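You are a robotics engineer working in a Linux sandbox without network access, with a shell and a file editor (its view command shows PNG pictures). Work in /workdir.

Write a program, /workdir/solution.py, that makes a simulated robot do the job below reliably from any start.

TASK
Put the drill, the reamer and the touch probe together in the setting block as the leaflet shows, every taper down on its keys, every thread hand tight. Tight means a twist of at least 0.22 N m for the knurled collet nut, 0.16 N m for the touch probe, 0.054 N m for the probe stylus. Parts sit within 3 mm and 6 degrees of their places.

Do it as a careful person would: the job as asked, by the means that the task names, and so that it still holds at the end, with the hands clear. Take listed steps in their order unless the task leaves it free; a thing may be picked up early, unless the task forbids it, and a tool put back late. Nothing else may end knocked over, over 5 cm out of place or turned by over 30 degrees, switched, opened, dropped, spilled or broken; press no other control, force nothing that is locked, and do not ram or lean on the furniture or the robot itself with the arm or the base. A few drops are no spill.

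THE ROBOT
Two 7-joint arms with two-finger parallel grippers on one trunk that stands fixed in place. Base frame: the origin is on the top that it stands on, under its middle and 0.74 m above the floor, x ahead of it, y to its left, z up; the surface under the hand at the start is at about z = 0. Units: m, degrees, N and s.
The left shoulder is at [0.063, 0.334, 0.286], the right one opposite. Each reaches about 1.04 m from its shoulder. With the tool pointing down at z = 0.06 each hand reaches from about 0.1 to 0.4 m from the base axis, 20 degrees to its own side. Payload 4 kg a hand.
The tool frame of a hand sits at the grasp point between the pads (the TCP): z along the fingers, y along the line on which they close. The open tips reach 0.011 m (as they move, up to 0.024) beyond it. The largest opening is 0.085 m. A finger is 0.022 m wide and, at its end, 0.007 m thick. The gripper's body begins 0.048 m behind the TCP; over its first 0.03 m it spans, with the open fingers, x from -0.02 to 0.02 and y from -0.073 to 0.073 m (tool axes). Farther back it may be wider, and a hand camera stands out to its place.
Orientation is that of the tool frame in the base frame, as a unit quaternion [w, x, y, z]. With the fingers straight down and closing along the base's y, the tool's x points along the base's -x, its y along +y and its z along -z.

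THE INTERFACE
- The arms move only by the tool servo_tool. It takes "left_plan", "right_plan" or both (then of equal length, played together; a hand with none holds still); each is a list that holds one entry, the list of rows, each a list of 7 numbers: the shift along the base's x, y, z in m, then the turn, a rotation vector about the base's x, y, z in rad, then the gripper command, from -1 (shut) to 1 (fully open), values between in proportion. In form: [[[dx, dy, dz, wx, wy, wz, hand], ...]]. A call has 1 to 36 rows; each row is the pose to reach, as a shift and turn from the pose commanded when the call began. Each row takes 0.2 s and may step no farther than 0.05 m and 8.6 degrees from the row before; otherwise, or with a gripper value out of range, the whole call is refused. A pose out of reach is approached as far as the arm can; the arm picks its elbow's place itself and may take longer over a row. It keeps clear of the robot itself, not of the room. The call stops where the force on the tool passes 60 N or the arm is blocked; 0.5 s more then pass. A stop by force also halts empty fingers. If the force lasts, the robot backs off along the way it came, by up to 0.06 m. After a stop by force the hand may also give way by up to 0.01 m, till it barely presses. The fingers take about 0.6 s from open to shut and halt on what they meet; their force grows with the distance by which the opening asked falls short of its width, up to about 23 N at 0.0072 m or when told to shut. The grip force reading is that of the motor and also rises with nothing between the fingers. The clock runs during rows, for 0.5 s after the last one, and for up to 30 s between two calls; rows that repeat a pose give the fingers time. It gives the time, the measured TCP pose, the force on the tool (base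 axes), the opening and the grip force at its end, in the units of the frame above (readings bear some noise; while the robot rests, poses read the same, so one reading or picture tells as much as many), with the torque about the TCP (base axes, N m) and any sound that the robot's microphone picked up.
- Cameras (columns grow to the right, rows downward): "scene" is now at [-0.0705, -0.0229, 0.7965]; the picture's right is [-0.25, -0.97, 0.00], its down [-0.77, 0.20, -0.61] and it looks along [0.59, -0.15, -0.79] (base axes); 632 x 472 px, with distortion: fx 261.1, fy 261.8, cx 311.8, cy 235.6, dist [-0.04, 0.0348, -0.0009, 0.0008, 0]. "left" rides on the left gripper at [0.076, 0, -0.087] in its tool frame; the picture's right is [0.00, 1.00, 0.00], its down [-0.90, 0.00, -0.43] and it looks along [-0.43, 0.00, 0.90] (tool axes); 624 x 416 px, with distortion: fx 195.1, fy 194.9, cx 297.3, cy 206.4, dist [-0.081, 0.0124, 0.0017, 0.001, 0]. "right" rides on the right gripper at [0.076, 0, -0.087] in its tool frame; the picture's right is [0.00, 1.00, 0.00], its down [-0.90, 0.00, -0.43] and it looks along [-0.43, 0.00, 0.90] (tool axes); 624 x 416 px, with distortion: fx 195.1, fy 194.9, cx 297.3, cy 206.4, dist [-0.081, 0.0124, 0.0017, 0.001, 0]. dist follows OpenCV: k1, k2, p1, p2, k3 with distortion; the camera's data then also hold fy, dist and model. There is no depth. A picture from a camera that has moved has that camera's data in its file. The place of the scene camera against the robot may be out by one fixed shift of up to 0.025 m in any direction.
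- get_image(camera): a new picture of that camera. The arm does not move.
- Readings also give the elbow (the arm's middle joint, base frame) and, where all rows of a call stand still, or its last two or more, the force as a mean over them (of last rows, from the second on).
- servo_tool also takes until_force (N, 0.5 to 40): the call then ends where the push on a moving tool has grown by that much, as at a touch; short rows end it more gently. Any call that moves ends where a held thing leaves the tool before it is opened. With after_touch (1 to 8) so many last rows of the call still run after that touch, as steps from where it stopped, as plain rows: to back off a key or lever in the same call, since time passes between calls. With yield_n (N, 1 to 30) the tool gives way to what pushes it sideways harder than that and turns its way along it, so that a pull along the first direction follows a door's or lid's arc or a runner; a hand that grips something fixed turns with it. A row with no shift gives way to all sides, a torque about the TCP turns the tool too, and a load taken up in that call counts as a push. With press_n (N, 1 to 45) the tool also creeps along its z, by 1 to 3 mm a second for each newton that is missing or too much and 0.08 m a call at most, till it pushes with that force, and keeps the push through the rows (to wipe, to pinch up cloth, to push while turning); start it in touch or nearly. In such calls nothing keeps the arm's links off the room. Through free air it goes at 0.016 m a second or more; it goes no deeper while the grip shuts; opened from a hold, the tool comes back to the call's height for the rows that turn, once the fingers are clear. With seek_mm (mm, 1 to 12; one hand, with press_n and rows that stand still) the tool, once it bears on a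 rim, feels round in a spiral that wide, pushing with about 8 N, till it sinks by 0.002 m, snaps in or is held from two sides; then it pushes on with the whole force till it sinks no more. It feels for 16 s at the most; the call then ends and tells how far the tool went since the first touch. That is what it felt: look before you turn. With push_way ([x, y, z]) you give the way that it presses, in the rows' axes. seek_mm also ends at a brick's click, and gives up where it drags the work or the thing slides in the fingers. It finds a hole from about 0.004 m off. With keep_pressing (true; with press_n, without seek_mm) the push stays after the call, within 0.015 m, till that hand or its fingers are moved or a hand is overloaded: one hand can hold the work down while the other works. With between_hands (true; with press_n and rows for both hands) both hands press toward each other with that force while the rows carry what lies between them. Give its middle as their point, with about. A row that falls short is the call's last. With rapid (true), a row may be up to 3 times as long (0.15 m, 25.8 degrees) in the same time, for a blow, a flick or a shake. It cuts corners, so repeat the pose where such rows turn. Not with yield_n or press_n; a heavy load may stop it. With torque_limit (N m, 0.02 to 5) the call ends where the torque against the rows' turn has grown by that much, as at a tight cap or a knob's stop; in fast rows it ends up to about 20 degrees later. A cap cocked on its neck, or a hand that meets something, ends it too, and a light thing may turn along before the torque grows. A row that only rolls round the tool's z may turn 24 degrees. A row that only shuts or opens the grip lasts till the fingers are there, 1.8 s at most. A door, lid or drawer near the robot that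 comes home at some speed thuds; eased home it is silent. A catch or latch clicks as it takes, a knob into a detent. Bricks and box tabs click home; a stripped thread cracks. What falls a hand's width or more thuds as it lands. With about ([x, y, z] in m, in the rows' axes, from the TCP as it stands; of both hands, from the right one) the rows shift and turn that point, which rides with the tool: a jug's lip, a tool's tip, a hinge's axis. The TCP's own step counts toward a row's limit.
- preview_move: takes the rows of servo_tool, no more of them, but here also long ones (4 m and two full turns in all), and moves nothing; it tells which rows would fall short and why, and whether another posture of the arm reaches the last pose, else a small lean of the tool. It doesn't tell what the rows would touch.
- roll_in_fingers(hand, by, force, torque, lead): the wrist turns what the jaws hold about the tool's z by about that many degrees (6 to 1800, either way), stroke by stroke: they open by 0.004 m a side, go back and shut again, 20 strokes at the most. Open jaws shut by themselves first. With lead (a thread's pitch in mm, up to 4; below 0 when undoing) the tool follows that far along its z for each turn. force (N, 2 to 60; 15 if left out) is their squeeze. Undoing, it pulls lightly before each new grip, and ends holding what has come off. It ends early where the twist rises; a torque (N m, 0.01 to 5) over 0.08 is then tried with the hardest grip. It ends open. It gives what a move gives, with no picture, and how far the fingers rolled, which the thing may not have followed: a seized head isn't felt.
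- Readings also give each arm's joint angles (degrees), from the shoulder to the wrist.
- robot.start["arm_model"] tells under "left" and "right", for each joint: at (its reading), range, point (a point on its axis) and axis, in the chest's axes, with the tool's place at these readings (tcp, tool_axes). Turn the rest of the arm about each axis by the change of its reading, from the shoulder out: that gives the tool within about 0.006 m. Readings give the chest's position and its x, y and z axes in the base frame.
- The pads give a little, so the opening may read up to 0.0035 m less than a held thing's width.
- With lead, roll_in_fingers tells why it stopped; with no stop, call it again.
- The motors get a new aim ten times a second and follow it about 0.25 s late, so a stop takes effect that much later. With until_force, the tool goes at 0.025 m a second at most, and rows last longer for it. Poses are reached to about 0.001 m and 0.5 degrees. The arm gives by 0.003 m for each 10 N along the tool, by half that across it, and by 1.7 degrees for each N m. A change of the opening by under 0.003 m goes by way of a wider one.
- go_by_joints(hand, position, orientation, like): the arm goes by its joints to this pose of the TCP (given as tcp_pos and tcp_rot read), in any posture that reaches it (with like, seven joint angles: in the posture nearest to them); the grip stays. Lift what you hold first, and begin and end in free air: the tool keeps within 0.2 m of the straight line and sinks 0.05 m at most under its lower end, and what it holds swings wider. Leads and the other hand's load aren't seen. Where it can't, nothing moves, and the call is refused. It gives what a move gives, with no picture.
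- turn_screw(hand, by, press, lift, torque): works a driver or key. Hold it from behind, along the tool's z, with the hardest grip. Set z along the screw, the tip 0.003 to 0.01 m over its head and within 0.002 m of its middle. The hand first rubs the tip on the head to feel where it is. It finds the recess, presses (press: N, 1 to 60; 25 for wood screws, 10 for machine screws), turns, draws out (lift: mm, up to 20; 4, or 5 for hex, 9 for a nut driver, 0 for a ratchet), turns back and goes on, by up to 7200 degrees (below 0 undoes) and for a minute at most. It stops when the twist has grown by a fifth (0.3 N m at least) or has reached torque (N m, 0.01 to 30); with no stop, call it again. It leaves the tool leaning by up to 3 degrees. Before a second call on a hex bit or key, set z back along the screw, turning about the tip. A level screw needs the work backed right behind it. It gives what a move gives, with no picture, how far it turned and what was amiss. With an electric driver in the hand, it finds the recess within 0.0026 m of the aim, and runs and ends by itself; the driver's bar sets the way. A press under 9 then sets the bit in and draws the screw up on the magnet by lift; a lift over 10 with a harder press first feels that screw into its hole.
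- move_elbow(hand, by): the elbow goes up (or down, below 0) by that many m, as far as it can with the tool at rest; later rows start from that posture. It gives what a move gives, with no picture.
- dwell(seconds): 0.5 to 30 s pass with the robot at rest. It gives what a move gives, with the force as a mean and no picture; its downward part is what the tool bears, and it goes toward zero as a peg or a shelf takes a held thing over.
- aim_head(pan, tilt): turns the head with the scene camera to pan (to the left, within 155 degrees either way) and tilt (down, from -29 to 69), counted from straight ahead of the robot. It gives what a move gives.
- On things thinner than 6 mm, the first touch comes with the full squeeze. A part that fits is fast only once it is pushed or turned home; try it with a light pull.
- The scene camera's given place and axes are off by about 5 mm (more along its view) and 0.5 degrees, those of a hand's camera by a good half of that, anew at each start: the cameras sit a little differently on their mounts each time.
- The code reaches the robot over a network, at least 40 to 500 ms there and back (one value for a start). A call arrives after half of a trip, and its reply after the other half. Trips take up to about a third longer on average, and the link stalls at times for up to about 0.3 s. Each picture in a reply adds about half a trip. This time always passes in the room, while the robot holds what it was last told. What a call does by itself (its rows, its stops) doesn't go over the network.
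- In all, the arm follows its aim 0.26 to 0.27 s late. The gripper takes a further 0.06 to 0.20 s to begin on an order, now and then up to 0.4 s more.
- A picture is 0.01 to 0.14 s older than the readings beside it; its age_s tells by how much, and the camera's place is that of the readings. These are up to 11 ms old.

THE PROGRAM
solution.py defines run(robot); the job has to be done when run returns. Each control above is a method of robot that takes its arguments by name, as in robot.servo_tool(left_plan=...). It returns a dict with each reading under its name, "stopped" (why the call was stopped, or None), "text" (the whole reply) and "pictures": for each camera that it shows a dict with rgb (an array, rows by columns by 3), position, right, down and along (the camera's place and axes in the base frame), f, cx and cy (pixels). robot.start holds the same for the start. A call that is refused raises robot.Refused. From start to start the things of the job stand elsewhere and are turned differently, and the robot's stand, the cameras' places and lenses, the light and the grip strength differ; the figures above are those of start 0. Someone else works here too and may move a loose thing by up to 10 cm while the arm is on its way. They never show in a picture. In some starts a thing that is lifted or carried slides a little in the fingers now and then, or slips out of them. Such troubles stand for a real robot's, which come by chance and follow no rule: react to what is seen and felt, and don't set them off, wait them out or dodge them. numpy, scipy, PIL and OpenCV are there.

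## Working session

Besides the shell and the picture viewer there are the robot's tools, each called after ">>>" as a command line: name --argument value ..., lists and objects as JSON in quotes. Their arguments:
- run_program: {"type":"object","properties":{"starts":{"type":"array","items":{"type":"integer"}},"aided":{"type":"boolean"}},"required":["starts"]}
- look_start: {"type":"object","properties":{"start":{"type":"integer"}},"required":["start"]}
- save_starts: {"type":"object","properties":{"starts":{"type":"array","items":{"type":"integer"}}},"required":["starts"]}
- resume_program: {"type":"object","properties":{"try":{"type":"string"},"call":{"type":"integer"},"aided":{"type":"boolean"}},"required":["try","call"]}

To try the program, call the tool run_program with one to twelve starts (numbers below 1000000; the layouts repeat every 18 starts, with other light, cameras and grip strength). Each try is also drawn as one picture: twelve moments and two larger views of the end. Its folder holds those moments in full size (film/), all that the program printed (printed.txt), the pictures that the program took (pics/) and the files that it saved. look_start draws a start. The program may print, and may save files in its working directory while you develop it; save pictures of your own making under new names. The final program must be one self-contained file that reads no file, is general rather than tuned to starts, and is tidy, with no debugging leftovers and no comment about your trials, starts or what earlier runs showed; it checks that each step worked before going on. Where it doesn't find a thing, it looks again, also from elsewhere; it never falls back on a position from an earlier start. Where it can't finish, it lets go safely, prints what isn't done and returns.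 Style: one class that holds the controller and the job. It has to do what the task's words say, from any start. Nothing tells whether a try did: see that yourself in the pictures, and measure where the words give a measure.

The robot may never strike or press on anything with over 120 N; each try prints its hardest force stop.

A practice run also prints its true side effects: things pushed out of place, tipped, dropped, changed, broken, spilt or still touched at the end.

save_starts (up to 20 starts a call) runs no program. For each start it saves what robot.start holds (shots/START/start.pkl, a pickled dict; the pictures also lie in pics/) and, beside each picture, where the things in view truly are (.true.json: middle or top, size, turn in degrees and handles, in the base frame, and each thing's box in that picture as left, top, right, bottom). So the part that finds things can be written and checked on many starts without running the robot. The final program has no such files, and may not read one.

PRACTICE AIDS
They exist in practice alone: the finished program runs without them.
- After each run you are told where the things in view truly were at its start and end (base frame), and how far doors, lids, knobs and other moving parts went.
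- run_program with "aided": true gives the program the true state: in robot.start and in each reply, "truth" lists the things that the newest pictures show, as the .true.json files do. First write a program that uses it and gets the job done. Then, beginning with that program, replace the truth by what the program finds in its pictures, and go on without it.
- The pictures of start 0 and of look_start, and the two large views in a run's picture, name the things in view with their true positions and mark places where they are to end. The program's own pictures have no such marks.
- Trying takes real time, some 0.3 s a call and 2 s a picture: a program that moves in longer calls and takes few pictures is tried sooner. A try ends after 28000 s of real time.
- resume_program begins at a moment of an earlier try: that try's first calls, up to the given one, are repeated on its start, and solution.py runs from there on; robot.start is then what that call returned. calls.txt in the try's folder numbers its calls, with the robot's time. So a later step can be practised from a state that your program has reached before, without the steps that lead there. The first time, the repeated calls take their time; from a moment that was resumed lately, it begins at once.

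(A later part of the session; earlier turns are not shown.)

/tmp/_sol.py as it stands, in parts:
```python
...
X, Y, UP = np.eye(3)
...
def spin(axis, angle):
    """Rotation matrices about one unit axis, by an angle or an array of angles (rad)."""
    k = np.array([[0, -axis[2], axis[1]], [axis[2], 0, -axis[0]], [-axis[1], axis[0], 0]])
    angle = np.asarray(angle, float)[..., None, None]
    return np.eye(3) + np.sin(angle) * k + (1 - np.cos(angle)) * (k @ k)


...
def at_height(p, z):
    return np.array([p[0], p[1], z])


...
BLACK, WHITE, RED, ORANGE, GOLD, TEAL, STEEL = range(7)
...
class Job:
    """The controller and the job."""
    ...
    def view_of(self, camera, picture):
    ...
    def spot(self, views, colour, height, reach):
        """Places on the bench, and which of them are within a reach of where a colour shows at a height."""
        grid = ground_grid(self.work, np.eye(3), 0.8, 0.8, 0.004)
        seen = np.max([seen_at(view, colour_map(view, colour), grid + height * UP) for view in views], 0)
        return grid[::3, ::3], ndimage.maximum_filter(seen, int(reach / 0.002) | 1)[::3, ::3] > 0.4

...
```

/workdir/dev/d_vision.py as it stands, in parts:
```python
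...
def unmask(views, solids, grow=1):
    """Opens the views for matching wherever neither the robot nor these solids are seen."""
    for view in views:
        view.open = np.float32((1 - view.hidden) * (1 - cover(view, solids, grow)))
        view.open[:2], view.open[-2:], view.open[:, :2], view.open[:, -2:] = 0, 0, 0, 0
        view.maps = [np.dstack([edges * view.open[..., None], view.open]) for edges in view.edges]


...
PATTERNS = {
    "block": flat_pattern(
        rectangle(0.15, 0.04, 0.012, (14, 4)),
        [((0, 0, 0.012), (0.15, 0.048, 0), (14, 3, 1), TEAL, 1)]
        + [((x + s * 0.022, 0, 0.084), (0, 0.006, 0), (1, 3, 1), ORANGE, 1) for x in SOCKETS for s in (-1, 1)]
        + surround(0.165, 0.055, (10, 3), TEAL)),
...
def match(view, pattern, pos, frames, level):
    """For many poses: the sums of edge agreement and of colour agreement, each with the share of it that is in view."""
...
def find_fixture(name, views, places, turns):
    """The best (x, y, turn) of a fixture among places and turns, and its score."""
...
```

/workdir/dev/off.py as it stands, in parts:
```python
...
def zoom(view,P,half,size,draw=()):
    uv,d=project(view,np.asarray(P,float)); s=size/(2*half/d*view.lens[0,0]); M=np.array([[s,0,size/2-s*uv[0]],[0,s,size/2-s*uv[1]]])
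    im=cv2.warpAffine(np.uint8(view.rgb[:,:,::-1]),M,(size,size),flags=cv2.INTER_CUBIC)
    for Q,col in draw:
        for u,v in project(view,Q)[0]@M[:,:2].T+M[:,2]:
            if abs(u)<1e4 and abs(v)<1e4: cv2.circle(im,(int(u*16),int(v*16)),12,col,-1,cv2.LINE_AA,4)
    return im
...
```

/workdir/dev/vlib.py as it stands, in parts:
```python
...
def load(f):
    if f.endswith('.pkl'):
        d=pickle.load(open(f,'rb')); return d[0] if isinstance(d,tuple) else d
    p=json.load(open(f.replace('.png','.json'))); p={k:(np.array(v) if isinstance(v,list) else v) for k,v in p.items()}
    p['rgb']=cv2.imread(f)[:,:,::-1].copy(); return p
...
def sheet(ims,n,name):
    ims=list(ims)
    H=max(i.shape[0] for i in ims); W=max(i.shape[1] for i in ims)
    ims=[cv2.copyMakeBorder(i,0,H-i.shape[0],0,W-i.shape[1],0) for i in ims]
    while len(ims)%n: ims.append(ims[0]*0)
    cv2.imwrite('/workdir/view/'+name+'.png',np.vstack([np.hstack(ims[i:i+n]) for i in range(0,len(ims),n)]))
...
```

```bash
cd /workdir/dev; cat c_motion.py f_sight.py dbg.py
```

```text
class Setback(Exception):
    """A step did not work out."""


class Job:
    """The controller and the job."""

    def __init__(self, robot):
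        self.robot = robot
        self.state = dict(robot.start)
        chest = np.array(self.state["chest position"])
        self.arms = {h: make_arm(self.state["arm_model"][h], chest) for h in HANDS}
        self.opening = {h: FULL_OPENING for h in HANDS}
        self.held = {h: None for h in HANDS}
        self.random = np.random.default_rng(0)
        self.fixtures = {}
        self.walls = []
        self.parts = []
        self.parked = set()
        self.trunk = [rod((0, 0, 0), (0, 0, 0.065), 0.052), box((-0.045, 0, 0.075), np.eye(3), (0.12, 0.028, 0.018)),
                      rod((-0.03, 0, 0.09), (-0.16, 0, 0.8), 0.03), rod((-0.16, 0, 0.72), (-0.16, 0, 1.0), 0.13)]
        self.mounts = {camera: np.zeros(6) for camera in (*HANDS, "scene")}
        self.places = {}
        self.marks = []
        self.work = np.array([0.3, 0, 0])

    # ------------------------------------------------------------ readings and plain moves

    def call(self, name, **arguments):
        reply = getattr(self.robot, name)(**arguments)
        self.state.update(reply)
        return reply

    def pose(self, hand):
        w, x, y, z = self.state[hand + "_tcp_rot"]
        return np.array(self.state[hand + "_tcp_pos"]), Rotation.from_quat([x, y, z, w]).as_matrix()

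    def joints(self, hand):
        return np.radians(self.state[hand + "_joint angles"])

    def gap(self, hand):
        return self.state[hand + "_opening"]

    def force(self, hand):
        return np.array(self.state[hand + "_force"])

    def play(self, hand, rows, **options):
        """Plays rows of (shift, turn) with the present grip."""
        grip = float(np.clip(2 * self.opening[hand] / FULL_OPENING - 1, -1, 1))
        plan = [[*map(float, shift), *map(float, twist), grip] for shift, twist in rows]
        return self.call("servo_tool", **{hand + "_plan": [plan]}, **options)

    def shift(self, hand, by, twist=np.zeros(3), step=0.03, turn_step=7.0, rest=0, **options):
        count = int(np.clip(np.ceil(max(norm(by) / step, np.degrees(norm(twist)) / turn_step)), 1, 36 - rest))
        shares = [min(1, (i + 1) / count) for i in range(count + rest)]
        return self.play(hand, [(s * by, s * twist) for s in shares], **options)

    def line(self, hand, pos, rot=None, **options):
        here, facing = self.pose(hand)
        return self.shift(hand, pos - here, np.zeros(3) if rot is None else to_rotvec(rot @ facing.T), **options)

    def settle(self, hand, pos, rot, within=0.0005, tries=4):
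        """Trims the tool onto a pose by its readings, against the friction of the joints."""
        for _ in range(tries):
            here, facing = self.pose(hand)
            twist = to_rotvec(rot @ facing.T)
            if norm(pos - here) < within and np.degrees(norm(twist)) < 0.5:
                break
            self.shift(hand, pos - here, twist if np.degrees(norm(twist)) > 0.25 else np.zeros(3), rest=1)

    def fingers(self, hand, opening):
        self.opening[hand] = min(opening, FULL_OPENING)
        return self.shift(hand, np.zeros(3), rest=1)

    # ------------------------------------------------------------ room for the arms

    def things(self, without=()):
        """The solids on the bench."""
        solids = [s for name, group in self.fixtures.items() if name not in without for s in group]
        for part in self.parts:
            if part.pos is not None and not any(part is p for p in (*without, *self.held.values())):
                solids += part_solids(part)
        return solids

    def carried(self, hand):
        """What the hand holds, as spheres in the tool frame."""
        part = self.held[hand]
        return np.zeros((0, 4)) if part is None else part_spheres(part.kind, part.grip_pos, part.grip_axis)

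    def arm_solids(self, hand):
        points, _, pos, rot = forward(self.arms[hand], self.joints(hand))
        solids = [rod(at_height(points[0], 0), at_height(points[0], 0.34), 0.055)]
        for a, b, radius in ((points[1], points[3], 0.056), (points[3], points[5], 0.05)):
            solids.append(rod(a - radius * unit(b - a), b + radius * unit(b - a), radius))
        solids.append(rod(points[5], points[6], 0.046))
        solids.append(box(pos + rot @ (0.02, 0, -0.125), rot, (0.08, 0.05, 0.045)))
        solids.append(box(pos + rot @ (0, 0, -0.04), rot, (0.022, 0.075, 0.064)))
        for *centre, radius in placed(self.carried(hand), pos, rot):
            solids.append(box(centre, np.eye(3), (radius, radius, radius)))
        return solids

    def room(self, hand, q, solids, opening=None, load=None):
        """How much room (m) the arm has in each posture, beyond the allowances that its links need."""
        points, _, pos, rot = forward(self.arms[hand], q)
        tool = hand_spheres(self.gap(hand) if opening is None else opening)
        tool = placed(np.concatenate([tool, self.carried(hand) if load is None else load]), pos, rot)
        links = link_spheres(points)
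        robot = self.trunk + self.arm_solids(OTHER[hand])
        foot = self.arms[hand].shoulder
        own = [rod(at_height(foot, 0), at_height(foot, 0.34), 0.055)]
        upper = tool[..., :, None, :3] - links[..., None, :8, :3]
        gaps = [clearance(tool, solids), (tool[..., 2] - tool[..., 3]).min(-1) + 0.001,
                clearance(tool, robot[:2] + own) - 0.008, clearance(tool, robot[2:] + self.walls) - 0.02,
                (norm(upper) - tool[..., 3:] - 0.056).min((-1, -2)) - 0.015,
                clearance(links, solids) - 0.012, (links[..., 2] - links[..., 3]).min(-1) - 0.015,
                clearance(links, robot + self.walls, 0.09) - 0.022, clearance(links[..., 11:, :], own) - 0.01]
        return np.min(gaps, 0)

    def awkwardness(self, hand, q):
        """A cost for postures near the ends of the joints, near a straight wrist or with the elbow out."""
        arm = self.arms[hand]
        points = forward(arm, q)[0]
        line = unit(points[..., 5, :] - arm.shoulder)
        lean = np.sum((points[..., 3, :] - arm.shoulder) * unit(np.cross(UP, line)), -1)
        ends = np.maximum(1 - limit_room(arm, q) / np.radians([30, 20, 60, 12, 60, 20, 35]), 0)
        return 2 * np.sum(ends ** 2, -1) + 12 * lean ** 2

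    def track(self, hand, q, poses):
        """Follows tool poses from postures q; returns the postures on the way and which starts get through."""
        arm, way, good = self.arms[hand], [], True
        for pos, rot in poses:
            q, error = refine(arm, q, pos, rot, 2)
            good = good & (error < 0.0015) & (limit_room(arm, q).min(-1) > np.radians(3))
            way.append(q)
        return np.stack(way, -2), good

    def solutions(self, hand, pos, rot, swivels=(-50, -25, 0, 25, 50)):
        """Joint angles for many tool poses: the angles, and the index of the pose that each belongs to."""
        arm = self.arms[hand]
        q = postures(arm, pos, rot, np.array(swivels, float))
        index = np.repeat(np.arange(len(pos)), q.shape[1])
        q = q.reshape(-1, 7)
        keep = limit_room(arm, q).min(-1) > 0
        q, error = refine(arm, q[keep], pos[index[keep]], rot[index[keep]], 3)
        good = (error < 0.001) & (limit_room(arm, q).min(-1) > np.radians(4))
        return q[good], index[keep][good]

    def choose(self, hand, chains, costs, solids, least=0.002, start=None, **body):
        """Picks the best of several chains of tool poses, each (pos (n, 3), rot (n, 3, 3)) of one length.

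        Returns (cost, index of the chain, posture at its first pose, posture at its last), or None."""
        if not len(chains):
            return None
        pos, rot = np.array([c[0] for c in chains]), np.array([c[1] for c in chains])
        start = self.joints(hand) if start is None else start
        q, index = self.solutions(hand, pos[:, 0], rot[:, 0])
        near, error = refine(self.arms[hand], np.tile(start, (len(pos), 1)), pos[:, 0], rot[:, 0], 8)
        q, index = np.concatenate([q, near[error < 0.001]]), np.concatenate([index, np.flatnonzero(error < 0.001)])
        if not len(q):
            return None
        way, good = self.track(hand, q, [(pos[index, i], rot[index, i]) for i in range(pos.shape[1])])
        way, index = way[good], index[good]
        cost = np.asarray(costs)[index] + self.awkwardness(hand, way).max(-1)
        cost += 0.3 * np.abs(way[:, 0] - start).max(-1) + 0.05 * np.abs(way[:, 0] - start).sum(-1)
        order = np.argsort(cost)[:480]
        for first in range(0, len(order), 40):
            some = order[first:first + 40]
            free = self.room(hand, way[some], solids, **body).min(-1) > least
            if free.any():
                best = some[np.argmax(free)]
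                return cost[best], index[best], way[best, 0], way[best, -1]
        return None

    # ------------------------------------------------------------ free moves

    def route(self, hand, goal, solids):
        """Postures that lead to the goal with room to spare, joined by straight runs of the joints."""
        arm, start = self.arms[hand], self.joints(hand)
        ends = np.array([start, goal])
        end_room, (_, _, end_pos, end_rot) = self.room(hand, ends, solids), forward(arm, ends)

        def free(a, b):
            q = np.linspace(a, b, int(np.abs(b - a).max() / 0.05) + 4)
            away = norm(forward(arm, q)[2][:, None] - end_pos)
            need = np.minimum(0.02, (np.minimum(end_room, 0.01) - 0.003 + 0.15 * away).min(-1))
            return bool(np.all(self.room(hand, q, solids) >= need))

        if free(start, goal):
            return [goal]
        near = [refine(arm, ends, end_pos + rise * UP, end_rot)[0] for rise in (0.04, 0.09, 0.16, 0.25)]
        near = np.concatenate(near + [[pair.mean(0)] for pair in near])
        for count, spread in ((0, 0), (60, 0.3), (150, 0.6), (250, 0.9)):
            between = start + self.random.uniform(0, 1, (count, 1)) * (goal - start)
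            nodes = np.concatenate([near, between + self.random.normal(0, spread, (count, 7))])
            nodes = nodes[limit_room(arm, nodes).min(-1) > 0.07]
            nodes = np.concatenate([ends, nodes[self.room(hand, nodes, solids) > 0.012]])
            lengths = np.abs(nodes[:, None] - nodes)
            lengths = 0.4 + lengths.max(-1) + 0.3 * lengths[..., :4].sum(-1)
            passed = set()
            for _ in range(40 + count):
                before = dijkstra(lengths, indices=0, return_predecessors=True)[1]
                if before[1] < 0:
                    break
                path = [1]
                while path[0] != 0:
                    path.insert(0, before[path[0]])
                for a, b in zip(path, path[1:]):
                    if (a, b) not in passed and not free(nodes[a], nodes[b]):
                        lengths[a, b] = lengths[b, a] = np.inf
                        break
                    passed.add((a, b))
                else:
                    return list(nodes[path[1:]])
        raise Setback(f"the {hand} arm finds no way")

    def run_joints(self, hand, goal):
        """One straight run of the joints: as tool rows where the arm follows by itself, else by its joints."""
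        arm, start = self.arms[hand], self.joints(hand)
        fine = np.linspace(start, goal, 60)
        _, _, arc, rot = forward(arm, fine)
        effort = max(norm(np.diff(arc, axis=0)).max() / 0.038, np.abs(fine[1] - fine[0]).max() / 0.16,
                     norm(to_rotvec(rot[1:] @ np.swapaxes(rot[:-1], 1, 2))).max() / 0.13)
        count = int(np.ceil(59 * effort)) + 1
        _, _, pos, rot = forward(arm, np.linspace(start, goal, count + 1)[1:])
        way, good = self.track(hand, start, zip(pos, rot))
        here, facing = self.pose(hand)
        twists = to_rotvec(rot @ facing.T)
        if (count < 35 and good and np.abs(way[-1] - goal).max() < 0.25 and limit_room(arm, way).min() > 0.15
                and norm(twists).max() < 2.8 and norm(np.diff(twists, axis=0, prepend=[np.zeros(3)])).max() < 0.149):
            rows = list(zip(pos - here, twists))
            self.unhindered(hand, self.play(hand, rows + rows[-1:]))
            if np.abs(self.joints(hand) - goal).max() < 0.3 and norm(self.pose(hand)[0] - pos[-1]) < 0.008:
                return
        elif (norm(arc - np.linspace(arc[0], arc[-1], 60)).max() > 0.13
              or arc[:, 2].min() < arc[[0, -1], 2].min() - 0.03):
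            self.run_joints(hand, (start + goal) / 2)
            self.run_joints(hand, goal)
            return
        x, y, z, w = map(float, Rotation.from_matrix(rot[-1]).as_quat())
        try:
            self.unhindered(hand, self.call("go_by_joints", hand=hand, position=pos[-1].tolist(),
                                            orientation=[w, x, y, z], like=np.degrees(goal).tolist()))
        except self.robot.Refused as refusal:
            if np.abs(goal - self.joints(hand)).max() < 0.4:
                raise Setback(f"the {hand} arm refuses: {refusal}") from None
            self.run_joints(hand, (self.joints(hand) + goal) / 2)
            self.run_joints(hand, goal)

    def unhindered(self, hand, reply):
        if reply["stopped"]:
            raise Setback(f"the {hand} arm was {reply['stopped']}")

    def travel(self, hand, goal, solids=None):
        self.parked.discard(hand)
        for posture in self.route(hand, goal, self.things() if solids is None else solids):
            self.run_joints(hand, posture)

    def raised(self, hand):
        """A posture with the arm standing up over its own foot."""
        arm, start = self.arms[hand], self.joints(hand)
        q = np.radians([(base, lean, 0, bend, 0, wrist, np.clip(np.degrees(start[6]), -140, 140))
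                        for base in range(-150, 151, 15) for lean in (-12, 0) for bend, wrist in ((25, 30), (40, 70))])
        points, _, pos, _ = forward(arm, q)
        nearest = np.minimum(norm(pos[:, :2] - self.work[:2]), norm(points[:, 5, :2] - self.work[:2]))
        cost = 0.5 * np.abs(q - start).max(-1) - nearest - 2 * pos[:, 2] - 3 * np.minimum(norm(pos[:, :2]), 0.4)
        cost += 9 * (self.room(hand, q, self.things()) < 0.04)
        return q[np.argmin(cost)]

    def park(self, hand):
        if hand not in self.parked:
            self.travel(hand, self.raised(hand))
            self.parked.add(hand)

    # ------------------------------------------------------------ looking

    def view_of(self, camera, picture):
        view = make_view(picture)
        view.camera = camera
        mount(view, self.mounts[camera])
        robot = self.trunk[:3]
        for hand in HANDS:
            solids = self.arm_solids(hand)
            robot = robot + (solids[:3] + gripper_solids(*self.pose(hand), self.gap(hand)) if hand == camera else solids)
        view.hidden = cover(view, robot)
        paint(view, self.work, self.things(["unknown"]))
        return view

    def snap(self, camera):
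        return self.view_of(camera, self.call("get_image", camera=camera)["pictures"][camera])

    def put(self, name, values):
        """Notes where a fixture stands."""
        pos, rot = at_height(values, 0), spin(UP, values[2])
        self.places[name] = pos, rot
        self.fixtures[name] = fixture_solids(name, pos, rot)
        if name == "block":
            self.work = pos
            self.walls = [box(pos + (WALL + 0.485) * rot[:, 1], rot, (3, 0.5, 3))]

    def spot(self, views, colour, height, reach):
        """Places on the bench, and which of them are within a reach of where a colour shows at a height."""
        grid = ground_grid(self.work, np.eye(3), 0.8, 0.8, 0.004)
        seen = np.max([seen_at(view, colour_map(view, colour), grid + height * UP) for view in views], 0)
        return grid[::3, ::3], ndimage.maximum_filter(seen, int(reach / 0.002) | 1)[::3, ::3] > 0.4

    def find_block(self, views):
        """Looks for the block anywhere; its back is where the pegboard shows."""
        unmask(views, [])
        grid, keys = self.spot(views, ORANGE, 0.084, 0.11)
        plate = self.spot(views, TEAL, 0.012, 0.024)[1]
        values, score = find_fixture("block", views, grid[keys & plate], np.radians(np.arange(0, 180, 7.5)))
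        if score < 0.4:
            return False
        pos, rot = at_height(values, 0), spin(UP, values[2])
        wall = ground_grid(pos + 0.25 * UP, rot[:, [0, 2]], 0.5, 0.12, 0.04)
        sides = [sum(seen_at(view, colour_map(view, TEAL), wall + side * WALL * rot[:, 1]).mean() for view in views)
                 for side in (1, -1)]
        print(score, sides)
        if max(sides) < 0.1 + 2 * min(sides):
            return False
        self.put("block", values + (0, 0, np.pi * np.argmax(sides)))
        return True

    def find_fixtures(self, views):
        """Finds the carrier, the board and the leaflet, and tells which of them were not seen."""
        unmask(views, [])
        pos, rot = self.places["block"]
        yaw = np.arctan2(rot[1, 0], rot[0, 0])
        self.put("block", find_fixture("block", views, ground_grid(pos, rot, 0.06, 0.04, 0.01).reshape(-1, 3), [yaw])[0])
        missing = []
        for name, colour, height, turns, least in (("carrier", RED, 0.074, 90, 0.6), ("leaflet", WHITE, 0.17, 40, 0.4),
                                                   ("board", WHITE, 0.022, 90, 0.6)):
            unmask(views, [s for other in ("block", "carrier", "leaflet") if other != name for s in self.fixtures.get(other, [])[1:]])
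            grid = ground_grid(pos, rot, 0.75, 0.42, 0.016)
            seen = sum(seen_at(view, cv2.blur(colour_map(view, colour), (21, 21)), grid + height * UP) for view in views)
            seen = seen / (0.5 + sum(seen_at(view, view.open, grid + height * UP) for view in views))
            values, score = find_fixture(name, views, grid[seen > 0.5 * seen.max()], yaw + np.radians(np.arange(-turns, turns, 7.5)))
            print(name, values, score)
            if score > least:
                self.put(name, values)
            elif name not in self.places:
                missing.append(name)
        return missing

    def calibrate(self, views):
        """Finds how the hand cameras really sit on their mounts, from where they show the sockets and the cups."""
        def landmarks(values):
            return np.array([at_height(values, 0) + spin(UP, values[2]) @ (x, 0, 0.077) for x in SOCKETS]
                            + [at_height(values[3:], 0) + spin(UP, values[5]) @ (0, y, 0.074) for y in CUPS])

        def misses(values):
            points, out = landmarks(values), [values[6:] / np.tile(np.repeat([0.003, 0.005], 3), 2) * 0.3]
            for hand, (eye, axes), lens, index, pixel in marks:
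                error = values[6:].reshape(2, 6)[HANDS.index(hand)]
                p = lens @ from_rotvec(error[3:]) @ axes @ (points[index] - eye - error[:3] @ axes)
                out.append(p[:2] / p[2] - pixel)
            return np.concatenate(out + [(values[:6] - start[:6]) * 5])

        start = np.concatenate([[*self.places[name][0][:2], np.radians(bearing(self.places[name][1][:, 0]))]
                                for name in ("block", "carrier")] + [self.mounts[hand] for hand in HANDS])
        values = start
        for spread in (0.004, 0.0015):
            marks = []
            for view in views:
                unmask([view], self.fixtures.get("leaflet", [])[1:])
                for index, point in enumerate(landmarks(values)):
                    kind, foot = "socket" if index < 3 else "cup", at_height(point, 0)

                    def sums(shifts, level):
                        return match_round(view, kind, foot + np.pad(shifts, ((0, 0), (0, 1))), np.tile(UP, (len(shifts), 1)),
                                           level, 120, (foot, UP))

                    if sums(np.zeros((1, 2)), 0)[0, 1] > 0.85 and norm(view.eye - point) < 0.5:
                        levels = (2, 1, 1, 0, 0, 0, 0) if spread > 0.002 else (1, 0, 0, 0, 0, 0)
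                        shift = climb(lambda s, level: sums(s, level)[:, 0], (0, 0), (spread, spread), levels, 56)
                        if sums(shift[None], 0)[0, 0] > 0.25:
                            marks.append((view.camera, view.told, view.lens, index, project(view, point + (*shift, 0))[0]))
            fit = least_squares(misses, values, loss="soft_l1", f_scale=0.4, x_scale=0.003)
            values = fit.x
            self.mounts.update(zip(HANDS, values[6:].reshape(2, 6)))
            for view in views:
                mount(view, self.mounts[view.camera])
        self.marks = marks; self.fit = fit
        self.put("block", values[:3])
        self.put("carrier", values[3:6])

    def look(self, hand, point, distance, others=(), without=()):
        """Takes a picture of a point from some distance, from another side than other views have it."""
        sight = unit(np.array([-0.1, 0, 1]))
        rot = np.array([turn(UP, azimuth) @ turn(Y, tilt) @ DOWN @ turn(UP, roll) for tilt in (0, 22, 40)
                        for azimuth in range(0, 360, 30) for roll in ((0, 90, 180, 270) if tilt else (0,))])
        rays = rot @ sight
        eyes = point - distance * rays
        beams = point - rays[:, None] * np.linspace(0.03, distance, 12)[:, None]
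        blocked = clearance(np.concatenate([beams, np.full((len(rot), 12, 1), 0.012)], -1),
                            self.things(without) + self.trunk) < 0
        cost = 4 * blocked + 2 * (1 + rays[:, 2])
        for view in others:
            cost += 2 * ramp(angle_between(rays, point - view.eye), 35, 5) + (1 + rot[:, :, 1] @ view.axes[0]) * (view.camera == hand)
        best = self.choose(hand, [(p[None], r[None]) for p, r in zip(eyes - rot @ CAMERA, rot)], cost, self.things(), 0.015)
        if best is None:
            return None
        self.travel(hand, best[2])
        return self.snap(hand)

    def survey(self, hand, grid, need, count, height):
        """Takes the pictures from a height that show most of the places in need of it; lessens that need."""
        views = []
        spots = ground_grid(self.work, self.places["block"][1], 0.6, 0.4, 0.1).reshape(-1, 3) + height * UP
        rot = np.array([turn(UP, yaw) @ DOWN for yaw in range(0, 360, 45)] * len(spots))
        eyes = np.repeat(spots, 8, 0)
        local = np.einsum("nij,nmi->nmj", rot, grid - eyes[:, None])
        ahead, aside = -local[..., 0] / local[..., 2], np.abs(local[..., 1]) / local[..., 2]
        shown = ramp(ahead, -0.36, -0.25) * ramp(ahead, 0.65, 0.5) * ramp(aside, 1.35, 0.7)
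        taken = np.zeros(len(eyes))
        for _ in range(count):
            gain = shown @ need
            cost = taken - 8 * gain / max(gain.max(), 1e-6)
            some = np.argsort(cost)[:400]
            chains = [(p[None], r[None]) for p, r in zip(eyes[some] - rot[some] @ CAMERA, rot[some])]
            best = self.choose(hand, chains, cost[some], self.things(), 0.012)
            if best is None:
                break
            self.travel(hand, best[2])
            views.append(self.snap(hand))
            index = some[best[1]]
            need *= 1 - 0.6 * shown[index] * seen_at(views[-1], np.float32(1 - views[-1].hidden), grid)
            taken += 3 * ramp(norm(eyes - eyes[index]), 0.2, 0)
        return views

    def use(self, hand):
        self.park(OTHER[hand])

    def explore(self):
        """Finds the block and the things round it, and sets the cameras right."""
        views = [self.view_of(camera, picture) for camera, picture in self.robot.start["pictures"].items()]
        for pan in (0, -35, 35, -70, 70, None):
            if self.find_block(views):
                break
            if pan is None:
                raise Setback("the setting block was not found")
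            self.call("aim_head", pan=pan, tilt=50)
            views.append(self.snap("scene"))
        pos, rot = self.places["block"]
        self.fixtures["unknown"] = [box(pos + 0.135 * UP, rot, (1.5, 1.5, 0.135))]
        for hand in HANDS:
            self.shift(hand, max(0, 0.33 - self.pose(hand)[0][2]) * UP)
        first, second = sorted(HANDS, key=lambda hand: norm(self.pose(hand)[0] - pos))
        grid = ground_grid(pos, rot, 0.55, 0.34, 0.05).reshape(-1, 3)
        need = 1 + 2 * ramp(norm(grid - pos), 0.3, 0.1)
        views = [view for view in views if view.camera in HANDS]
        for hand in (first, second):
            self.use(hand)
            views += self.survey(hand, grid, need, 4, 0.4)
            if not self.find_fixtures(views):
                self.fixtures.pop("unknown", None)
            close = []
            for x in (-0.06, 0.0):
                view = self.look(hand, pos + x * rot[:, 0] + 0.08 * UP, 0.36 if "unknown" in self.fixtures else 0.19, close, ["block"])
                close += [view] if view else []
            views += close
        self.calibrate(views)
        return views


import pickle, time, traceback
np.set_printoptions(precision=4, suppress=True, linewidth=200)
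_call = Job.call
def _logged(self, name, **k):
    try:
        r = _call(self, name, **k)
    except Exception as e:
        print('   !!', name, str(e)[:200]); raise
    self.ncall = getattr(self, 'ncall', 0) + 1
    h = k.get('hand') or ('left' if 'left_plan' in k else 'right' if 'right_plan' in k else None)
    if h:
        opts = {a: (round(b,3) if isinstance(b,float) else b) for a, b in k.items() if not a.endswith('_plan') and a not in ('hand', 'position', 'orientation', 'like')}
        extra = {a: (b[:150] if isinstance(b,str) else b) for a, b in r.items() if not a.startswith(('left_', 'right_', 'chest', 'head', 'left j', 'right j')) and a not in ('text', 't', 'pictures', 'truth') and b is not None}
        rows = k.get(h + '_plan')
        what = f"{len(rows[0])}r {np.round(np.array(rows[0][-1][:3])*1000,1).tolist()} {np.degrees(norm(np.array(rows[0][-1][3:6]))):.0f}d" if rows else name
        print(f"   #{self.ncall} t{r['t']} {h[0]} {what} {opts or ''} -> {np.round(np.array(r[h+'_tcp_pos'])*1000,1).tolist()} F{r[h+'_force']} Mz{r[h+'_moment'][2]} o{r[h+'_opening']*1000:.1f} {extra or ''}".replace(', ',','), flush=True)
    return r
Job.call = _logged

_view_of = Job.view_of
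def _dump(self, camera, picture):  # DUMP
    self.nview = getattr(self, 'nview', 0) + 1
    pickle.dump((picture, {k: v for k, v in self.state.items() if k != 'pictures'}, camera, dict(mounts=dict(self.mounts), places=dict(self.places), parts=self.parts, held=self.held)), open(f'v{self.nview:03d}.pkl', 'wb'))
    print(f'   view {self.nview} {camera}')
    return _view_of(self, camera, picture)
Job.view_of = _dump
```

```bash
cd /workdir/dev; cat off.py vlib.py fake.py e6lib.py e8.py; ls ../shots ../runs; ls ../shots/3 ../shots/3/pics; cat ../shots/3/pics/000_scene.true.json | head -c 2500
```

```text
"""offline helpers: from off import *"""
import sys,time,os; sys.path.insert(0,'/workdir/dev')
from vlib import load,sheet,pickle,json,glob
for f in ('a_geom.py','b_parts.py','d_vision.py','c_motion.py','f_sight.py','g_job.py'):
    if os.path.exists('/workdir/dev/'+f): pass
_src=''.join(open('/workdir/dev/'+f).read() for f in ('a_geom.py','b_parts.py','d_vision.py','c_motion.py','f_sight.py','g_job.py') if os.path.exists('/workdir/dev/'+f))
open('/tmp/_sol.py','w').write(_src); exec(compile(_src,'/tmp/_sol.py','exec'))
np.set_printoptions(precision=4, suppress=True, linewidth=200)
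def show(view,s=1):
    return cv2.resize(np.uint8(view.rgb[:,:,::-1]),None,fx=s,fy=s,interpolation=cv2.INTER_CUBIC)
def dots(im,view,P,col=(0,255,0),s=1,r=1):
    uv,d=project(view,np.asarray(P).reshape(-1,3))
    for (u,v) in (uv[d>0.01]+0.5)*s-0.5:
        if abs(u)<1e4 and abs(v)<1e4: cv2.circle(im,(int(u*16),int(v*16)),int(r*16),col,-1,cv2.LINE_AA,4)
def outline(view,kind,pos,axis,n=160):
    sight=view.eye-pos-middle_of(kind)*axis; side=unit(np.cross(axis,sight)+1e-9); F=np.stack([np.cross(side,axis),side,axis],-1)
    p=round_pattern(kind,np.round(angle_between(axis,sight)),round(norm(sight),2),n); return pos+p.points@F.T
def zoom(view,P,half,size,draw=()):
    uv,d=project(view,np.asarray(P,float)); s=size/(2*half/d*view.lens[0,0]); M=np.array([[s,0,size/2-s*uv[0]],[0,s,size/2-s*uv[1]]])
    im=cv2.warpAffine(np.uint8(view.rgb[:,:,::-1]),M,(size,size),flags=cv2.INTER_CUBIC)
    for Q,col in draw:
        for u,v in project(view,Q)[0]@M[:,:2].T+M[:,2]:
            if abs(u)<1e4 and abs(v)<1e4: cv2.circle(im,(int(u*16),int(v*16)),12,col,-1,cv2.LINE_AA,4)
    return im
def quat(q): return Rotation.from_quat([*q[1:],q[0]]).as_matrix()
import numpy as np, cv2, pickle, json, glob, sys
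np.set_printoptions(precision=4, suppress=True, linewidth=160)
def load(f):
    if f.endswith('.pkl'):
        d=pickle.load(open(f,'rb')); return d[0] if isinstance(d,tuple) else d
    p=json.load(open(f.replace('.png','.json'))); p={k:(np.array(v) if isinstance(v,list) else v) for k,v in p.items()}
    p['rgb']=cv2.imread(f)[:,:,::-1].copy(); return p
def proj(p,P):
    P=np.asarray(P,float); d=P-p['position']; z=d@p['along']; x=d@p['right']/z; y=d@p['down']/z
    k1,k2,p1,p2,k3=p['dist']; r2=x*x+y*y; k=1+r2*(k1+r2*(k2+r2*k3))
    xd=x*k+2*p1*x*y+p2*(r2+2*x*x); yd=y*k+p1*(r2+2*y*y)+2*p2*x*y
    return np.stack([p['f']*xd+p['cx'],p['fy']*yd+p['cy']],-1)
def crop(p,P,half,size=620):
    u,v=proj(p,P); d=np.linalg.norm(np.array(P)-p['position']); h=half/d*p['f']
    s=size/(2*h); M=np.array([[s,0,size/2-s*u],[0,s,size/2-s*v]])
    return cv2.warpAffine(p['rgb'][:,:,::-1].copy(),M,(size,size),flags=cv2.INTER_CUBIC)
def sheet(ims,n,name):
    ims=list(ims)
    H=max(i.shape[0] for i in ims); W=max(i.shape[1] for i in ims)
    ims=[cv2.copyMakeBorder(i,0,H-i.shape[0],0,W-i.shape[1],0) for i in ims]
    while len(ims)%n: ims.append(ims[0]*0)
    cv2.imwrite('/workdir/view/'+name+'.png',np.vstack([np.hstack(ims[i:i+n]) for i in range(0,len(ims),n)]))
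def ortho(p,O,ex,ey,hx,hy,res):
    xs=np.arange(-hx,hx,res); ys=np.arange(-hy,hy,res)
    P=np.array(O)+xs[None,:,None]*np.array(ex)+ys[:,None,None]*np.array(ey)
    uv=proj(p,P).astype(np.float32)
    return cv2.remap(p['rgb'][:,:,::-1].copy(),uv[...,0],uv[...,1],cv2.INTER_CUBIC)
def ray(p,uv):
    uv=np.asarray(uv,float).reshape(-1,1,2)
    K=np.array([[p['f'],0,p['cx']],[0,p['fy'],p['cy']],[0,0,1]])
    n=cv2.undistortPointsIter(uv,K,np.array(p['dist'],float),None,None,(3,50,1e-8)).reshape(-1,2)
    d=n[:,:1]*p['right']+n[:,1:]*p['down']+p['along']
    return d/np.linalg.norm(d,axis=1,keepdims=True)
def tri(obs):
    A=np.zeros((3,3)); b=np.zeros(3)
    for p,uv in obs:
        d=ray(p,uv)[0]; M=np.eye(3)-np.outer(d,d); A+=M; b+=M@p['position']
    X=np.linalg.solve(A,b); return X,[np.round(proj(p,X)-uv,1) for p,uv in obs]
def grid(im,hx,hy,res,step=0.01):
    im=im.copy()
    for x in np.arange(-int(hx/step),int(hx/step)+1)*step:
        u=int(round((x+hx)/res)); im[::4,min(u,im.shape[1]-1)]=(0,255,0); cv2.putText(im,f'{x*1000:.0f}',(u+1,12),0,0.4,(0,255,255),1)
    for y in np.arange(-int(hy/step),int(hy/step)+1)*step:
        v=int(round((y+hy)/res)); im[min(v,im.shape[0]-1),::4]=(0,255,0); cv2.putText(im,f'{y*1000:.0f}',(1,v-1),0,0.4,(0,255,255),1)
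    return im
"""kinematic stand-in for the robot, to shake out bugs"""
import pickle,sys,numpy as np,importlib.util,time
from scipy.spatial.transform import Rotation
def loadsol(path='/workdir/solution.py'):
    sp=importlib.util.spec_from_file_location('sol',path); m=importlib.util.module_from_spec(sp); sp.loader.exec_module(m); return m
class Fake:
    class Refused(Exception): pass
    def __init__(s,m,n):
        s.m=m; s.start=pickle.load(open(f'/workdir/shots/{n}/start.pkl','rb')); s.S={k:v for k,v in s.start.items() if k!='arm_model'}
        s.arms={h:m.make_arm(s.start['arm_model'][h],np.array(s.start['chest position'])) for h in m.HANDS}
        s.q={h:np.radians(s.start[h+'_joint angles']) for h in m.HANDS}
    def out(s):
        for h in s.m.HANDS:
            _,_,p,R=s.m.forward(s.arms[h],s.q[h]); x=Rotation.from_matrix(R).as_quat()
            s.S[h+'_tcp_pos']=p.tolist(); s.S[h+'_tcp_rot']=[x[3],*x[:3]]; s.S[h+'_joint angles']=np.degrees(s.q[h]).tolist()
        s.S['t']=round(s.S['t'],1); return dict(s.S)
    def servo_tool(s,left_plan=None,right_plan=None,**k):
        h='left' if left_plan else 'right'; rows=np.array((left_plan or right_plan)[0]); _,_,p,R=s.m.forward(s.arms[h],s.q[h])
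        assert len(rows)<=36
        d=np.diff(rows[:,:6],axis=0,prepend=np.zeros((1,6))); assert np.linalg.norm(d[:,:3],axis=1).max()<=0.05 and np.degrees(np.linalg.norm(d[:,3:],axis=1)).max()<=24
        for r in rows: s.q[h]=s.m.refine(s.arms[h],s.q[h],p+r[:3],Rotation.from_rotvec(r[3:6]).as_matrix()@R)[0]
        s.S[h+'_opening']=(rows[-1,6]+1)/2*0.085 or 0.04; s.S['t']+=0.8+0.2*len(rows); return s.out()
    def go_by_joints(s,hand,position,orientation,like):
        s.S['t']+=1.5+0.048*np.abs(np.degrees(s.q[hand])-like).max(); s.q[hand]=np.radians(like); return s.out()
    def __getattr__(s,n): return lambda **k: s.out()
if __name__=='__main__':
    import os; os.makedirs('/tmp/fk',exist_ok=True); os.chdir('/tmp/fk'); m=loadsol(); t=time.time(); m.run(Fake(m,int(sys.argv[1]))); print('cpu',time.time()-t)

Job.setup_vision=lambda s:None
def mk(kind,pos,axis=UP): return Thing(kind=kind,pos=np.array(pos,float),axis=np.array(axis,float))
AX=heading(-83.5)*np.cos(0.27)+UP*np.sin(0.27)
def setup(robot):
    if 'arm_model' not in robot.start:
        print('no arm model'); robot.start['arm_model']=pickle.load(open('/workdir/shots/8/start.pkl','rb'))['arm_model']
    j=Job(robot); c=np.array([0.3069,-0.117,0]); ex=heading(-45.); ey=np.cross(UP,ex); j.work=c; j.ex=ex
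    F=np.array([ex,ey,UP]).T; j.sock=[c+ex*0.1*i for i in (-1,0,1)]
    j.fixtures={'plate':[box(c+UP*0.008,F,(0.15,0.04,0.008))],'sockets':[rod(s,s+UP*0.085,0.0265) for s in j.sock],
      'carrier':[box([0.164,0.099,0.037],turn(UP,-40),(0.03,0.1,0.037))],'leaflet':[box([0.685,-0.302,0.133],turn(UP,-43),(0.21,0.1,0.135))],'board':[box([0.419,-0.401,0.011],turn(UP,-43),(0.05,0.09,0.011))]}
    j.walls=[box(c+ey*0.875,F,(3,0.5,3))]
    P=dict(c1=mk('chuck',np.array([0.306,0.095,0.023])+heading(48)*0.005,heading(48)),c2=mk('chuck',np.array([0.368,-0.029,0.023])+heading(27)*0.005,heading(27)),sh=mk('shank',np.array([0.123,0.211,0.019])+AX*0.009,AX),
       k1=mk('collet',[0.483,-0.146,0]),k2=mk('collet',[0.132,-0.209,0]),n1=mk('nut',[0.225,-0.282,0]),n2=mk('nut',[0.065,-0.098,0]),pr=mk('probe',[0.242,-0.152,0]),
       dr=mk('drill',[0.46,-0.356,0.004]),re=mk('reamer',[0.419,-0.401,0.004]),st=mk('stylus',[0.378,-0.445,0.016]))
    j.parts=list(P.values()); j.P=Thing(**P)
    for h in HANDS: j.opening[h]=min(0.085,j.gap(h))
    return j
def snap(j,cam,name):
    r=j.call('get_image',camera=cam); pickle.dump((r['pictures'][cam],{k:v for k,v in j.state.items() if k not in('pictures','arm_model')}),open(name+'.pkl','wb'))
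    return r
def tell(j,*kinds):
    for t in j.state.get('truth',[]):
        if any(t['name'].endswith(k) for k in kinds): print('   truth',t['name'],t['centre'],t['yaw'],t['tilt'],t['foot_top_z'])
def text(r):
    L=r['text'].split('\n'); i=max(i for i,l in enumerate(L) if l.startswith('head pan')); print('      TEXT',' | '.join(L[i+1:])[:500], '|'.join(l for l in L[:i] if not l.startswith(('left','right','chest','t:'))))
def top(j,h,P,zs,without,opening=None,span=0,least=0.001):
    ch=[];co=[]
    for az in range(0,360,20):
        R=turn(UP,az)@DOWN; ch.append((np.array([at_height(P,z) for z in zs]+[at_height(P,zs[-1])]*9),np.array([R]*len(zs)+[turn(UP,span*i/9)@R for i in range(1,10)]))); co.append(0)
    b=j.choose(h,ch,co,j.things(without),least,opening=opening)
    j.travel(h,b[2]); return ch[b[1]][1][0]
def down(j,h,p,R):
    j.line(h,p+UP*0.012,R); j.line(h,p+UP*0.005,R,rest=1); j.line(h,p,R,rest=1)
def pick(j,h,part,ztip,w,lift=0.1):
    z=ztip+tip_reach(w); j.fingers(h,w+0.018)
    R=top(j,h,part.pos,[z+lift,z+lift/2,z],[part,'board']); down(j,h,at_height(part.pos,z),R); j.fingers(h,0)
    p,R=j.pose(h); part.grip_pos=np.array([0,0,p[2]-part.pos[2]]); part.grip_axis=R.T@part.axis; j.held[h]=part
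    j.shift(h,UP*0.03,step=0.008); j.shift(h,UP*(lift-0.03))
def over(j,h,part,sock,zfoot,without,span=0):
    z=zfoot+part.grip_pos[2]
    R=top(j,h,sock,[z+0.05,z+0.02],without,span=span); down(j,h,at_height(sock,z),R); return R
def side_grasps(part,h,pitches):
    a=part.axis; y,up=across(a); up=up*np.sign(up[2]); out=[]
    for pitch in pitches:
        z=-(np.cos(np.radians(pitch))*up+np.sin(np.radians(pitch))*a)
        for s in (1,-1):
            R=np.array([np.cross(s*y,z),s*y,z]).T
            out.append((part.pos+h*a-z*0.009,R,pitch))
    return out
def places(j,h,kind,gp,ga,sock):
    ch=[]
    for az in range(0,360,15):
        R=turn(UP,az)@swing(ga,UP); p=sock+UP*0.088-R@gp
        ch.append((np.array([p+UP*d for d in (0.085,0.05,0.02,0.0)]),np.array([R]*4)))
    return ch,j.choose(h,ch,[0]*len(ch),j.things(['sockets']),0.002,opening=0.06,load=part_spheres(kind,gp,ga))
def holder(j,h,part,sock,hh=0.012,pitches=(10,20,30,40,50)):
    j.fingers(h,0.066); opts=[]
    for p,R,pitch in side_grasps(part,hh,pitches):
        b=j.choose(h,[(np.array([p+UP*d for d in (0.12,0.08,0.04,0)]),np.array([R]*4))],[0],j.things([part]),0.001)
        c=places(j,h,part.kind,R.T@(part.pos-p),R.T@part.axis,sock)[1]
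        print(pitch,b and round(b[0],2),c and round(c[0],2))
        if b and c: opts.append((b[0]+c[0],p,R,b))
    _,p,R,b=min(opts,key=lambda o:o[0]); j.travel(h,b[2]); down(j,h,p,R); j.fingers(h,0)
    p,R=j.pose(h); part.grip_pos=R.T@(part.pos-p); part.grip_axis=R.T@part.axis; j.held[h]=part
    j.line(h,p+UP*0.13)
    ch,b=places(j,h,part.kind,part.grip_pos,part.grip_axis,sock)
    j.travel(h,b[2]); ps,R=ch[b[1]][0],ch[b[1]][1][0]
    j.line(h,ps[1],R); j.line(h,ps[2],R); j.line(h,ps[3]-UP*0.012,R,until_force=6,step=0.003)
    j.fingers(h,0.062); j.held[h]=None; part.pos=sock+UP*0.085; part.axis=UP
    j.shift(h,-R[:,2]*0.04+UP*0.03); j.shift(h,UP*0.05)
def seat(j,h,part,sock,ztcp,w):
    j.fingers(h,w+0.02); R=top(j,h,sock,[ztcp+0.06,ztcp+0.03,ztcp],[part],w+0.02,170)
    down(j,h,at_height(sock,ztcp),R); j.fingers(h,0)
    r=j.shift(h,np.zeros(3),UP*np.radians(170),press_n=6,torque_limit=0.15)
    j.fingers(h,w+0.02); snap(j,h,'s');  tell(j,part.kind); j.shift(h,UP*0.07); part.pos=sock+UP*0.078
def collet(j,h,col,s):
    pick(j,h,col,0.024,0.025,0.17); snap(j,h,'c')
    R=over(j,h,col,s,0.138,[]); snap(j,h,'d'); tell(j,'collet')
    r=j.shift(h,-UP*0.04,step=0.003,until_force=4); snap(j,h,'e'); tell(j,'collet')
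    j.fingers(h,0.04); j.held[h]=None; col.pos=at_height(s,0.105); j.shift(h,UP*0.04); snap(j,h,'f'); tell(j,'collet')
def tool(j,h,t,s,ztip):
    pick(j,h,t,ztip,0.01,0.17); snap(j,h,'g'); tell(j,t.kind)
    R=over(j,h,t,s,0.148,[]); snap(j,h,'h'+t.kind); tell(j,t.kind)
    r=j.shift(h,-UP*0.06,step=0.003,until_force=4); snap(j,h,'i'); tell(j,t.kind,'collet')
    r=j.play(h,[(np.zeros(3),np.zeros(3))]*8,press_n=10,seek_mm=4); text(r); snap(j,h,'j'); tell(j,t.kind,'collet')
    j.fingers(h,0.03); j.held[h]=None; t.pos=at_height(s,0.1); j.shift(h,UP*0.06); snap(j,h,'k'+t.kind); tell(j,t.kind,'collet')
def screw(j,h,part,s,ztip,w,zover,travel,lead,torque,n=5):
    k=part.kind; pick(j,h,part,ztip,w,0.17); snap(j,h,k+'0'); tell(j,k)
    R=over(j,h,part,s,zover,[]); snap(j,h,k+'1'); tell(j,k)
    j.shift(h,-UP*travel,step=0.003,until_force=4); snap(j,h,k+'2'); tell(j,k)
    r=j.play(h,[(np.zeros(3),np.zeros(3))]*8,press_n=6,seek_mm=3); text(r); snap(j,h,k+'3'); tell(j,k)
    for i in range(n):
        r=j.call('roll_in_fingers',hand=h,by=360,lead=lead,torque=torque); text(r); snap(j,h,k+str(4+i)); tell(j,k)
        if r['stopped']: break
    j.held[h]=None; j.fingers(h,w+0.02); j.shift(h,UP*0.09); snap(j,h,k+'x'); tell(j,k); part.pos=at_height(s,0.12)
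def sideview(j,h,P,dist,name,tilts=(60,70,80),azs=range(0,360,15)):
    P=np.array(P,float); ch=[];co=[]; sight=unit(np.array([-0.12,0,1])); S=j.things()
    for az in azs:
        for tilt in tilts:
            for roll in (0,90,180,270):
                R=turn(UP,az)@turn(Y,-tilt)@DOWN@turn(UP,roll); d=R@sight; eye=P-dist*d
                pts=np.c_[np.linspace(P-0.04*d,eye,10),np.full(10,0.012)]
                if clearance(pts,S)<0: continue
                ch.append(((eye-R@CAMERA)[None],R[None])); co.append(5*abs(d[2]))
    b=j.choose(h,ch,co,S,0.012)
    if b is None: print('no view',name); return
    j.travel(h,b[2]); j.call('dwell',seconds=0.5); snap(j,h,name)
def run(robot):
    j=setup(robot); P=j.P; S=j.sock
    j.park('left'); h='right'
    sideview(j,h,(0.378,-0.445,0.045),0.1,'sty'); sideview(j,h,(0.419,-0.401,0.05),0.14,'rea'); sideview(j,h,(0.46,-0.356,0.055),0.13,'dri')
    sideview(j,h,(0.225,-0.282,0.014),0.11,'nut'); sideview(j,h,(0.242,-0.152,0.02),0.11,'pro'); sideview(j,h,(0.132,-0.209,0.017),0.1,'col')
    sideview(j,h,S[2]+UP*0.05,0.14,'soc'); sideview(j,h,(0.164,0.099,0.05),0.16,'cup')
    j.park('right'); h='left'
    sideview(j,h,(0.132,-0.209,0.017),0.1,'col2'); sideview(j,h,(0.483,-0.146,0.1),0.3,'lea',azs=range(-60,-29,15))
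    sideview(j,h,(0.123,0.211,0.019),0.11,'sha',tilts=(0,10)); sideview(j,h,(0.306,0.095,0.023),0.12,'chu',tilts=(0,10))
../runs:
002_start4
003_start4
004_start8
006_start8
007_start8
008_start0
008_start1
008_start2
008_start3
008_start4
008_start5
009_start8
010_start8
011_start8
012_start8
013_start8
014_start8

../shots:
0
1
10
1004
11
12
13
14
15
16
17
18
2
22
25
26
3
4
40
5
5003
6
7
8
9
../shots/3:
pics
start.pkl

../shots/3/pics:
000_left.json
000_left.png
000_left.true.json
000_right.json
000_right.png
000_right.true.json
000_scene.json
000_scene.png
000_scene.true.json
{"time_s": 0.0, "things": [{"name": "collet chuck", "centre": [0.069, -0.183, 0.023], "size": [0.046, 0.046, 0.118], "yaw": 170.0, "tilt": 89, "foot_top_z": [-0.001, 0.047], "box": [346, 310, 398, 331]}, {"name": "collet", "centre": [0.492, -0.015, 0.017], "size": [0.025, 0.025, 0.034], "yaw": 20.0, "tilt": 0, "foot_top_z": [0.0, 0.034], "box": [280, 178, 289, 190]}, {"name": "collet chuck", "centre": [0.268, -0.255, 0.023], "size": [0.046, 0.046, 0.118], "yaw": 87.0, "tilt": 90, "foot_top_z": [-0.01, 0.055], "box": [374, 222, 393, 265]}, {"name": "collet", "centre": [0.131, -0.292, 0.017], "size": [0.025, 0.025, 0.034], "yaw": 32.0, "tilt": 0, "foot_top_z": [0.0, 0.034], "box": [404, 284, 416, 296]}, {"name": "twist drill", "centre": [0.581, -0.378, 0.049], "size": [0.01, 0.01, 0.089], "yaw": -39.0, "tilt": 0, "foot_top_z": [0.004, 0.093], "box": [396, 131, 405, 149]}, {"name": "reamer", "centre": [0.544, -0.424, 0.042], "size": [0.01, 0.01, 0.076], "yaw": -39.0, "tilt": 0, "foot_top_z": [0.004, 0.08], "box": [414, 141, 423, 158]}, {"name": "probe shank", "centre": [0.294, 0.214, 0.019], "size": [0.046, 0.046, 0.107], "yaw": -26.0, "tilt": 74, "foot_top_z": [-0.018, 0.056], "box": [188, 245, 222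, 265]}, {"name": "knurled collet nut", "centre": [0.408, -0.09, 0.014], "size": [0.043, 0.043, 0.027], "yaw": -73.0, "tilt": 0, "foot_top_z": [0.0, 0.027], "box": [306, 197, 322, 214]}, {"name": "knurled collet nut", "centre": [0.502, -0.188, 0.014], "size": [0.043, 0.043, 0.027], "yaw": -132.0, "tilt": 0, "foot_top_z": [0.0, 0.027], "box": [335, 168, 350, 184]}, {"name": "touch probe", "centre": [0.261, -0.3, 0.021], "size": [0.044, 0.044, 0.042], "yaw": -116.0, "tilt": 0, "foot_top_z": [0.0, 0.042], "box": [391, 234, 409, 254]}, {"name": "probe stylus", "centre": [0.506, -0.471, 0.043], "size": [0.013, 0.013, 0.054], "yaw": -39.0, "tilt": 0, "foot_top_z": [0.016, 0.071], "box": [432, 153, 441, 166]}, {"name": "tool board", "centre": [0.544, -0.424, 0.011], "size": [0.1, 0.18, 0.022], "yaw": -39.0, "tilt": 0, "foot_top_z": [0.0, 0.022], "box": [382, 135, 448, 184]}, {"name": "taper carrier", "centre": [0.198, 0.051, 0.037], "size": [0.1, 0.23, 0.074], "yaw": -55.0, "tilt": 0, "foot_top_z": [0.0, 0.074], "box": [227, 240, 314, 326]}]}
```

View /workdir/start0/pics/000_scene.png

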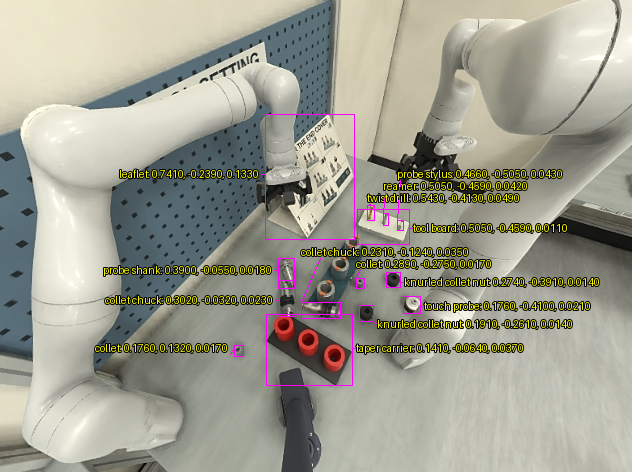

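```bash
cd /workdir/dev; cat > t1.py <<'EOF'
from off import *
class R: pass
ims=[]
for n in [3,6,9,10,15,17]:
    r=R(); r.start=pickle.load(open(f'/workdir/shots/{n}/start.pkl','rb'))
    j=Job(r)
    views=[j.view_of(c,p) for c,p in r.start['pictures'].items()]
    unmask(views,[])
    grid, keys = j.spot(views, ORANGE, 0.084, 0.11)
    plate = j.spot(views, TEAL, 0.012, 0.024)[1]
    t=time.time()
    values, score = find_fixture("block", views, grid[keys & plate], np.radians(np.arange(0, 180, 7.5)))
    print(n,values,score,(keys&plate).sum(),time.time()-t,[match(v,PATTERNS['block'],values[None]*(1,1,0),spin(UP,values[2:]),1)[0] for v in views])
    for v in views:
        P=at_height(values,0)+PATTERNS['block'].spots@spin(UP,values[2]).T
        ims.append(zoom(v,at_height(values,0.03),0.25,300,[(P,(0,255,0))]))
sheet(ims,6,'t1')
EOF
python t1.py
```

```text
3 [ 0.3766 -0.1882  2.3606] 0.3697151876927575 414 0.0886545181274414 [array([0.136 , 1.    , 0.0154, 1.    ]), array([0.1481, 1.    , 0.1612, 0.9651]), array([0.3046, 1.    , 0.4113, 1.    ])]
6 [ 0.3793 -0.1952  2.3338] 0.2742464422627582 742 0.10502791404724121 [array([ 0.0004,  1.    , -0.1922,  1.    ]), array([0.2509, 1.    , 0.5628, 1.    ]), array([0.1007, 0.7222, 0.0785, 0.7209])]
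9 [ 0.3081 -0.187   2.3524] 0.26896333701204467 415 0.06956911087036133 [array([ 0.0198,  1.    , -0.261 ,  1.    ]), array([0.144 , 1.    , 0.5118, 1.    ]), array([0.2199, 0.8611, 0.1921, 0.8837])]
10 [ 0.3783 -0.1845  2.3502] 0.3623409159701386 739 0.10667252540588379 [array([0.1646, 1.    , 0.0348, 1.    ]), array([0.074 , 1.    , 0.1916, 0.9419]), array([0.2996, 1.    , 0.3837, 1.    ])]
15 [ 0.298  -0.1182  2.359 ] 0.3852085187407843 394 0.07184767723083496 [array([0.1993, 1.    , 0.3006, 1.    ]), array([0.1151, 0.5182, 0.1603, 0.4419]), array([-0.0282,  0.4358,  0.0562,  0.407 ])]
17 [ 0.3768 -0.1895  2.3694] 0.3752954144832519 418 0.06957411766052246 [array([-0.0171,  1.    , -0.0694,  1.    ]), array([0.2667, 1.    , 0.5559, 1.    ]), array([0.3498, 1.    , 0.1149, 1.    ])]
```

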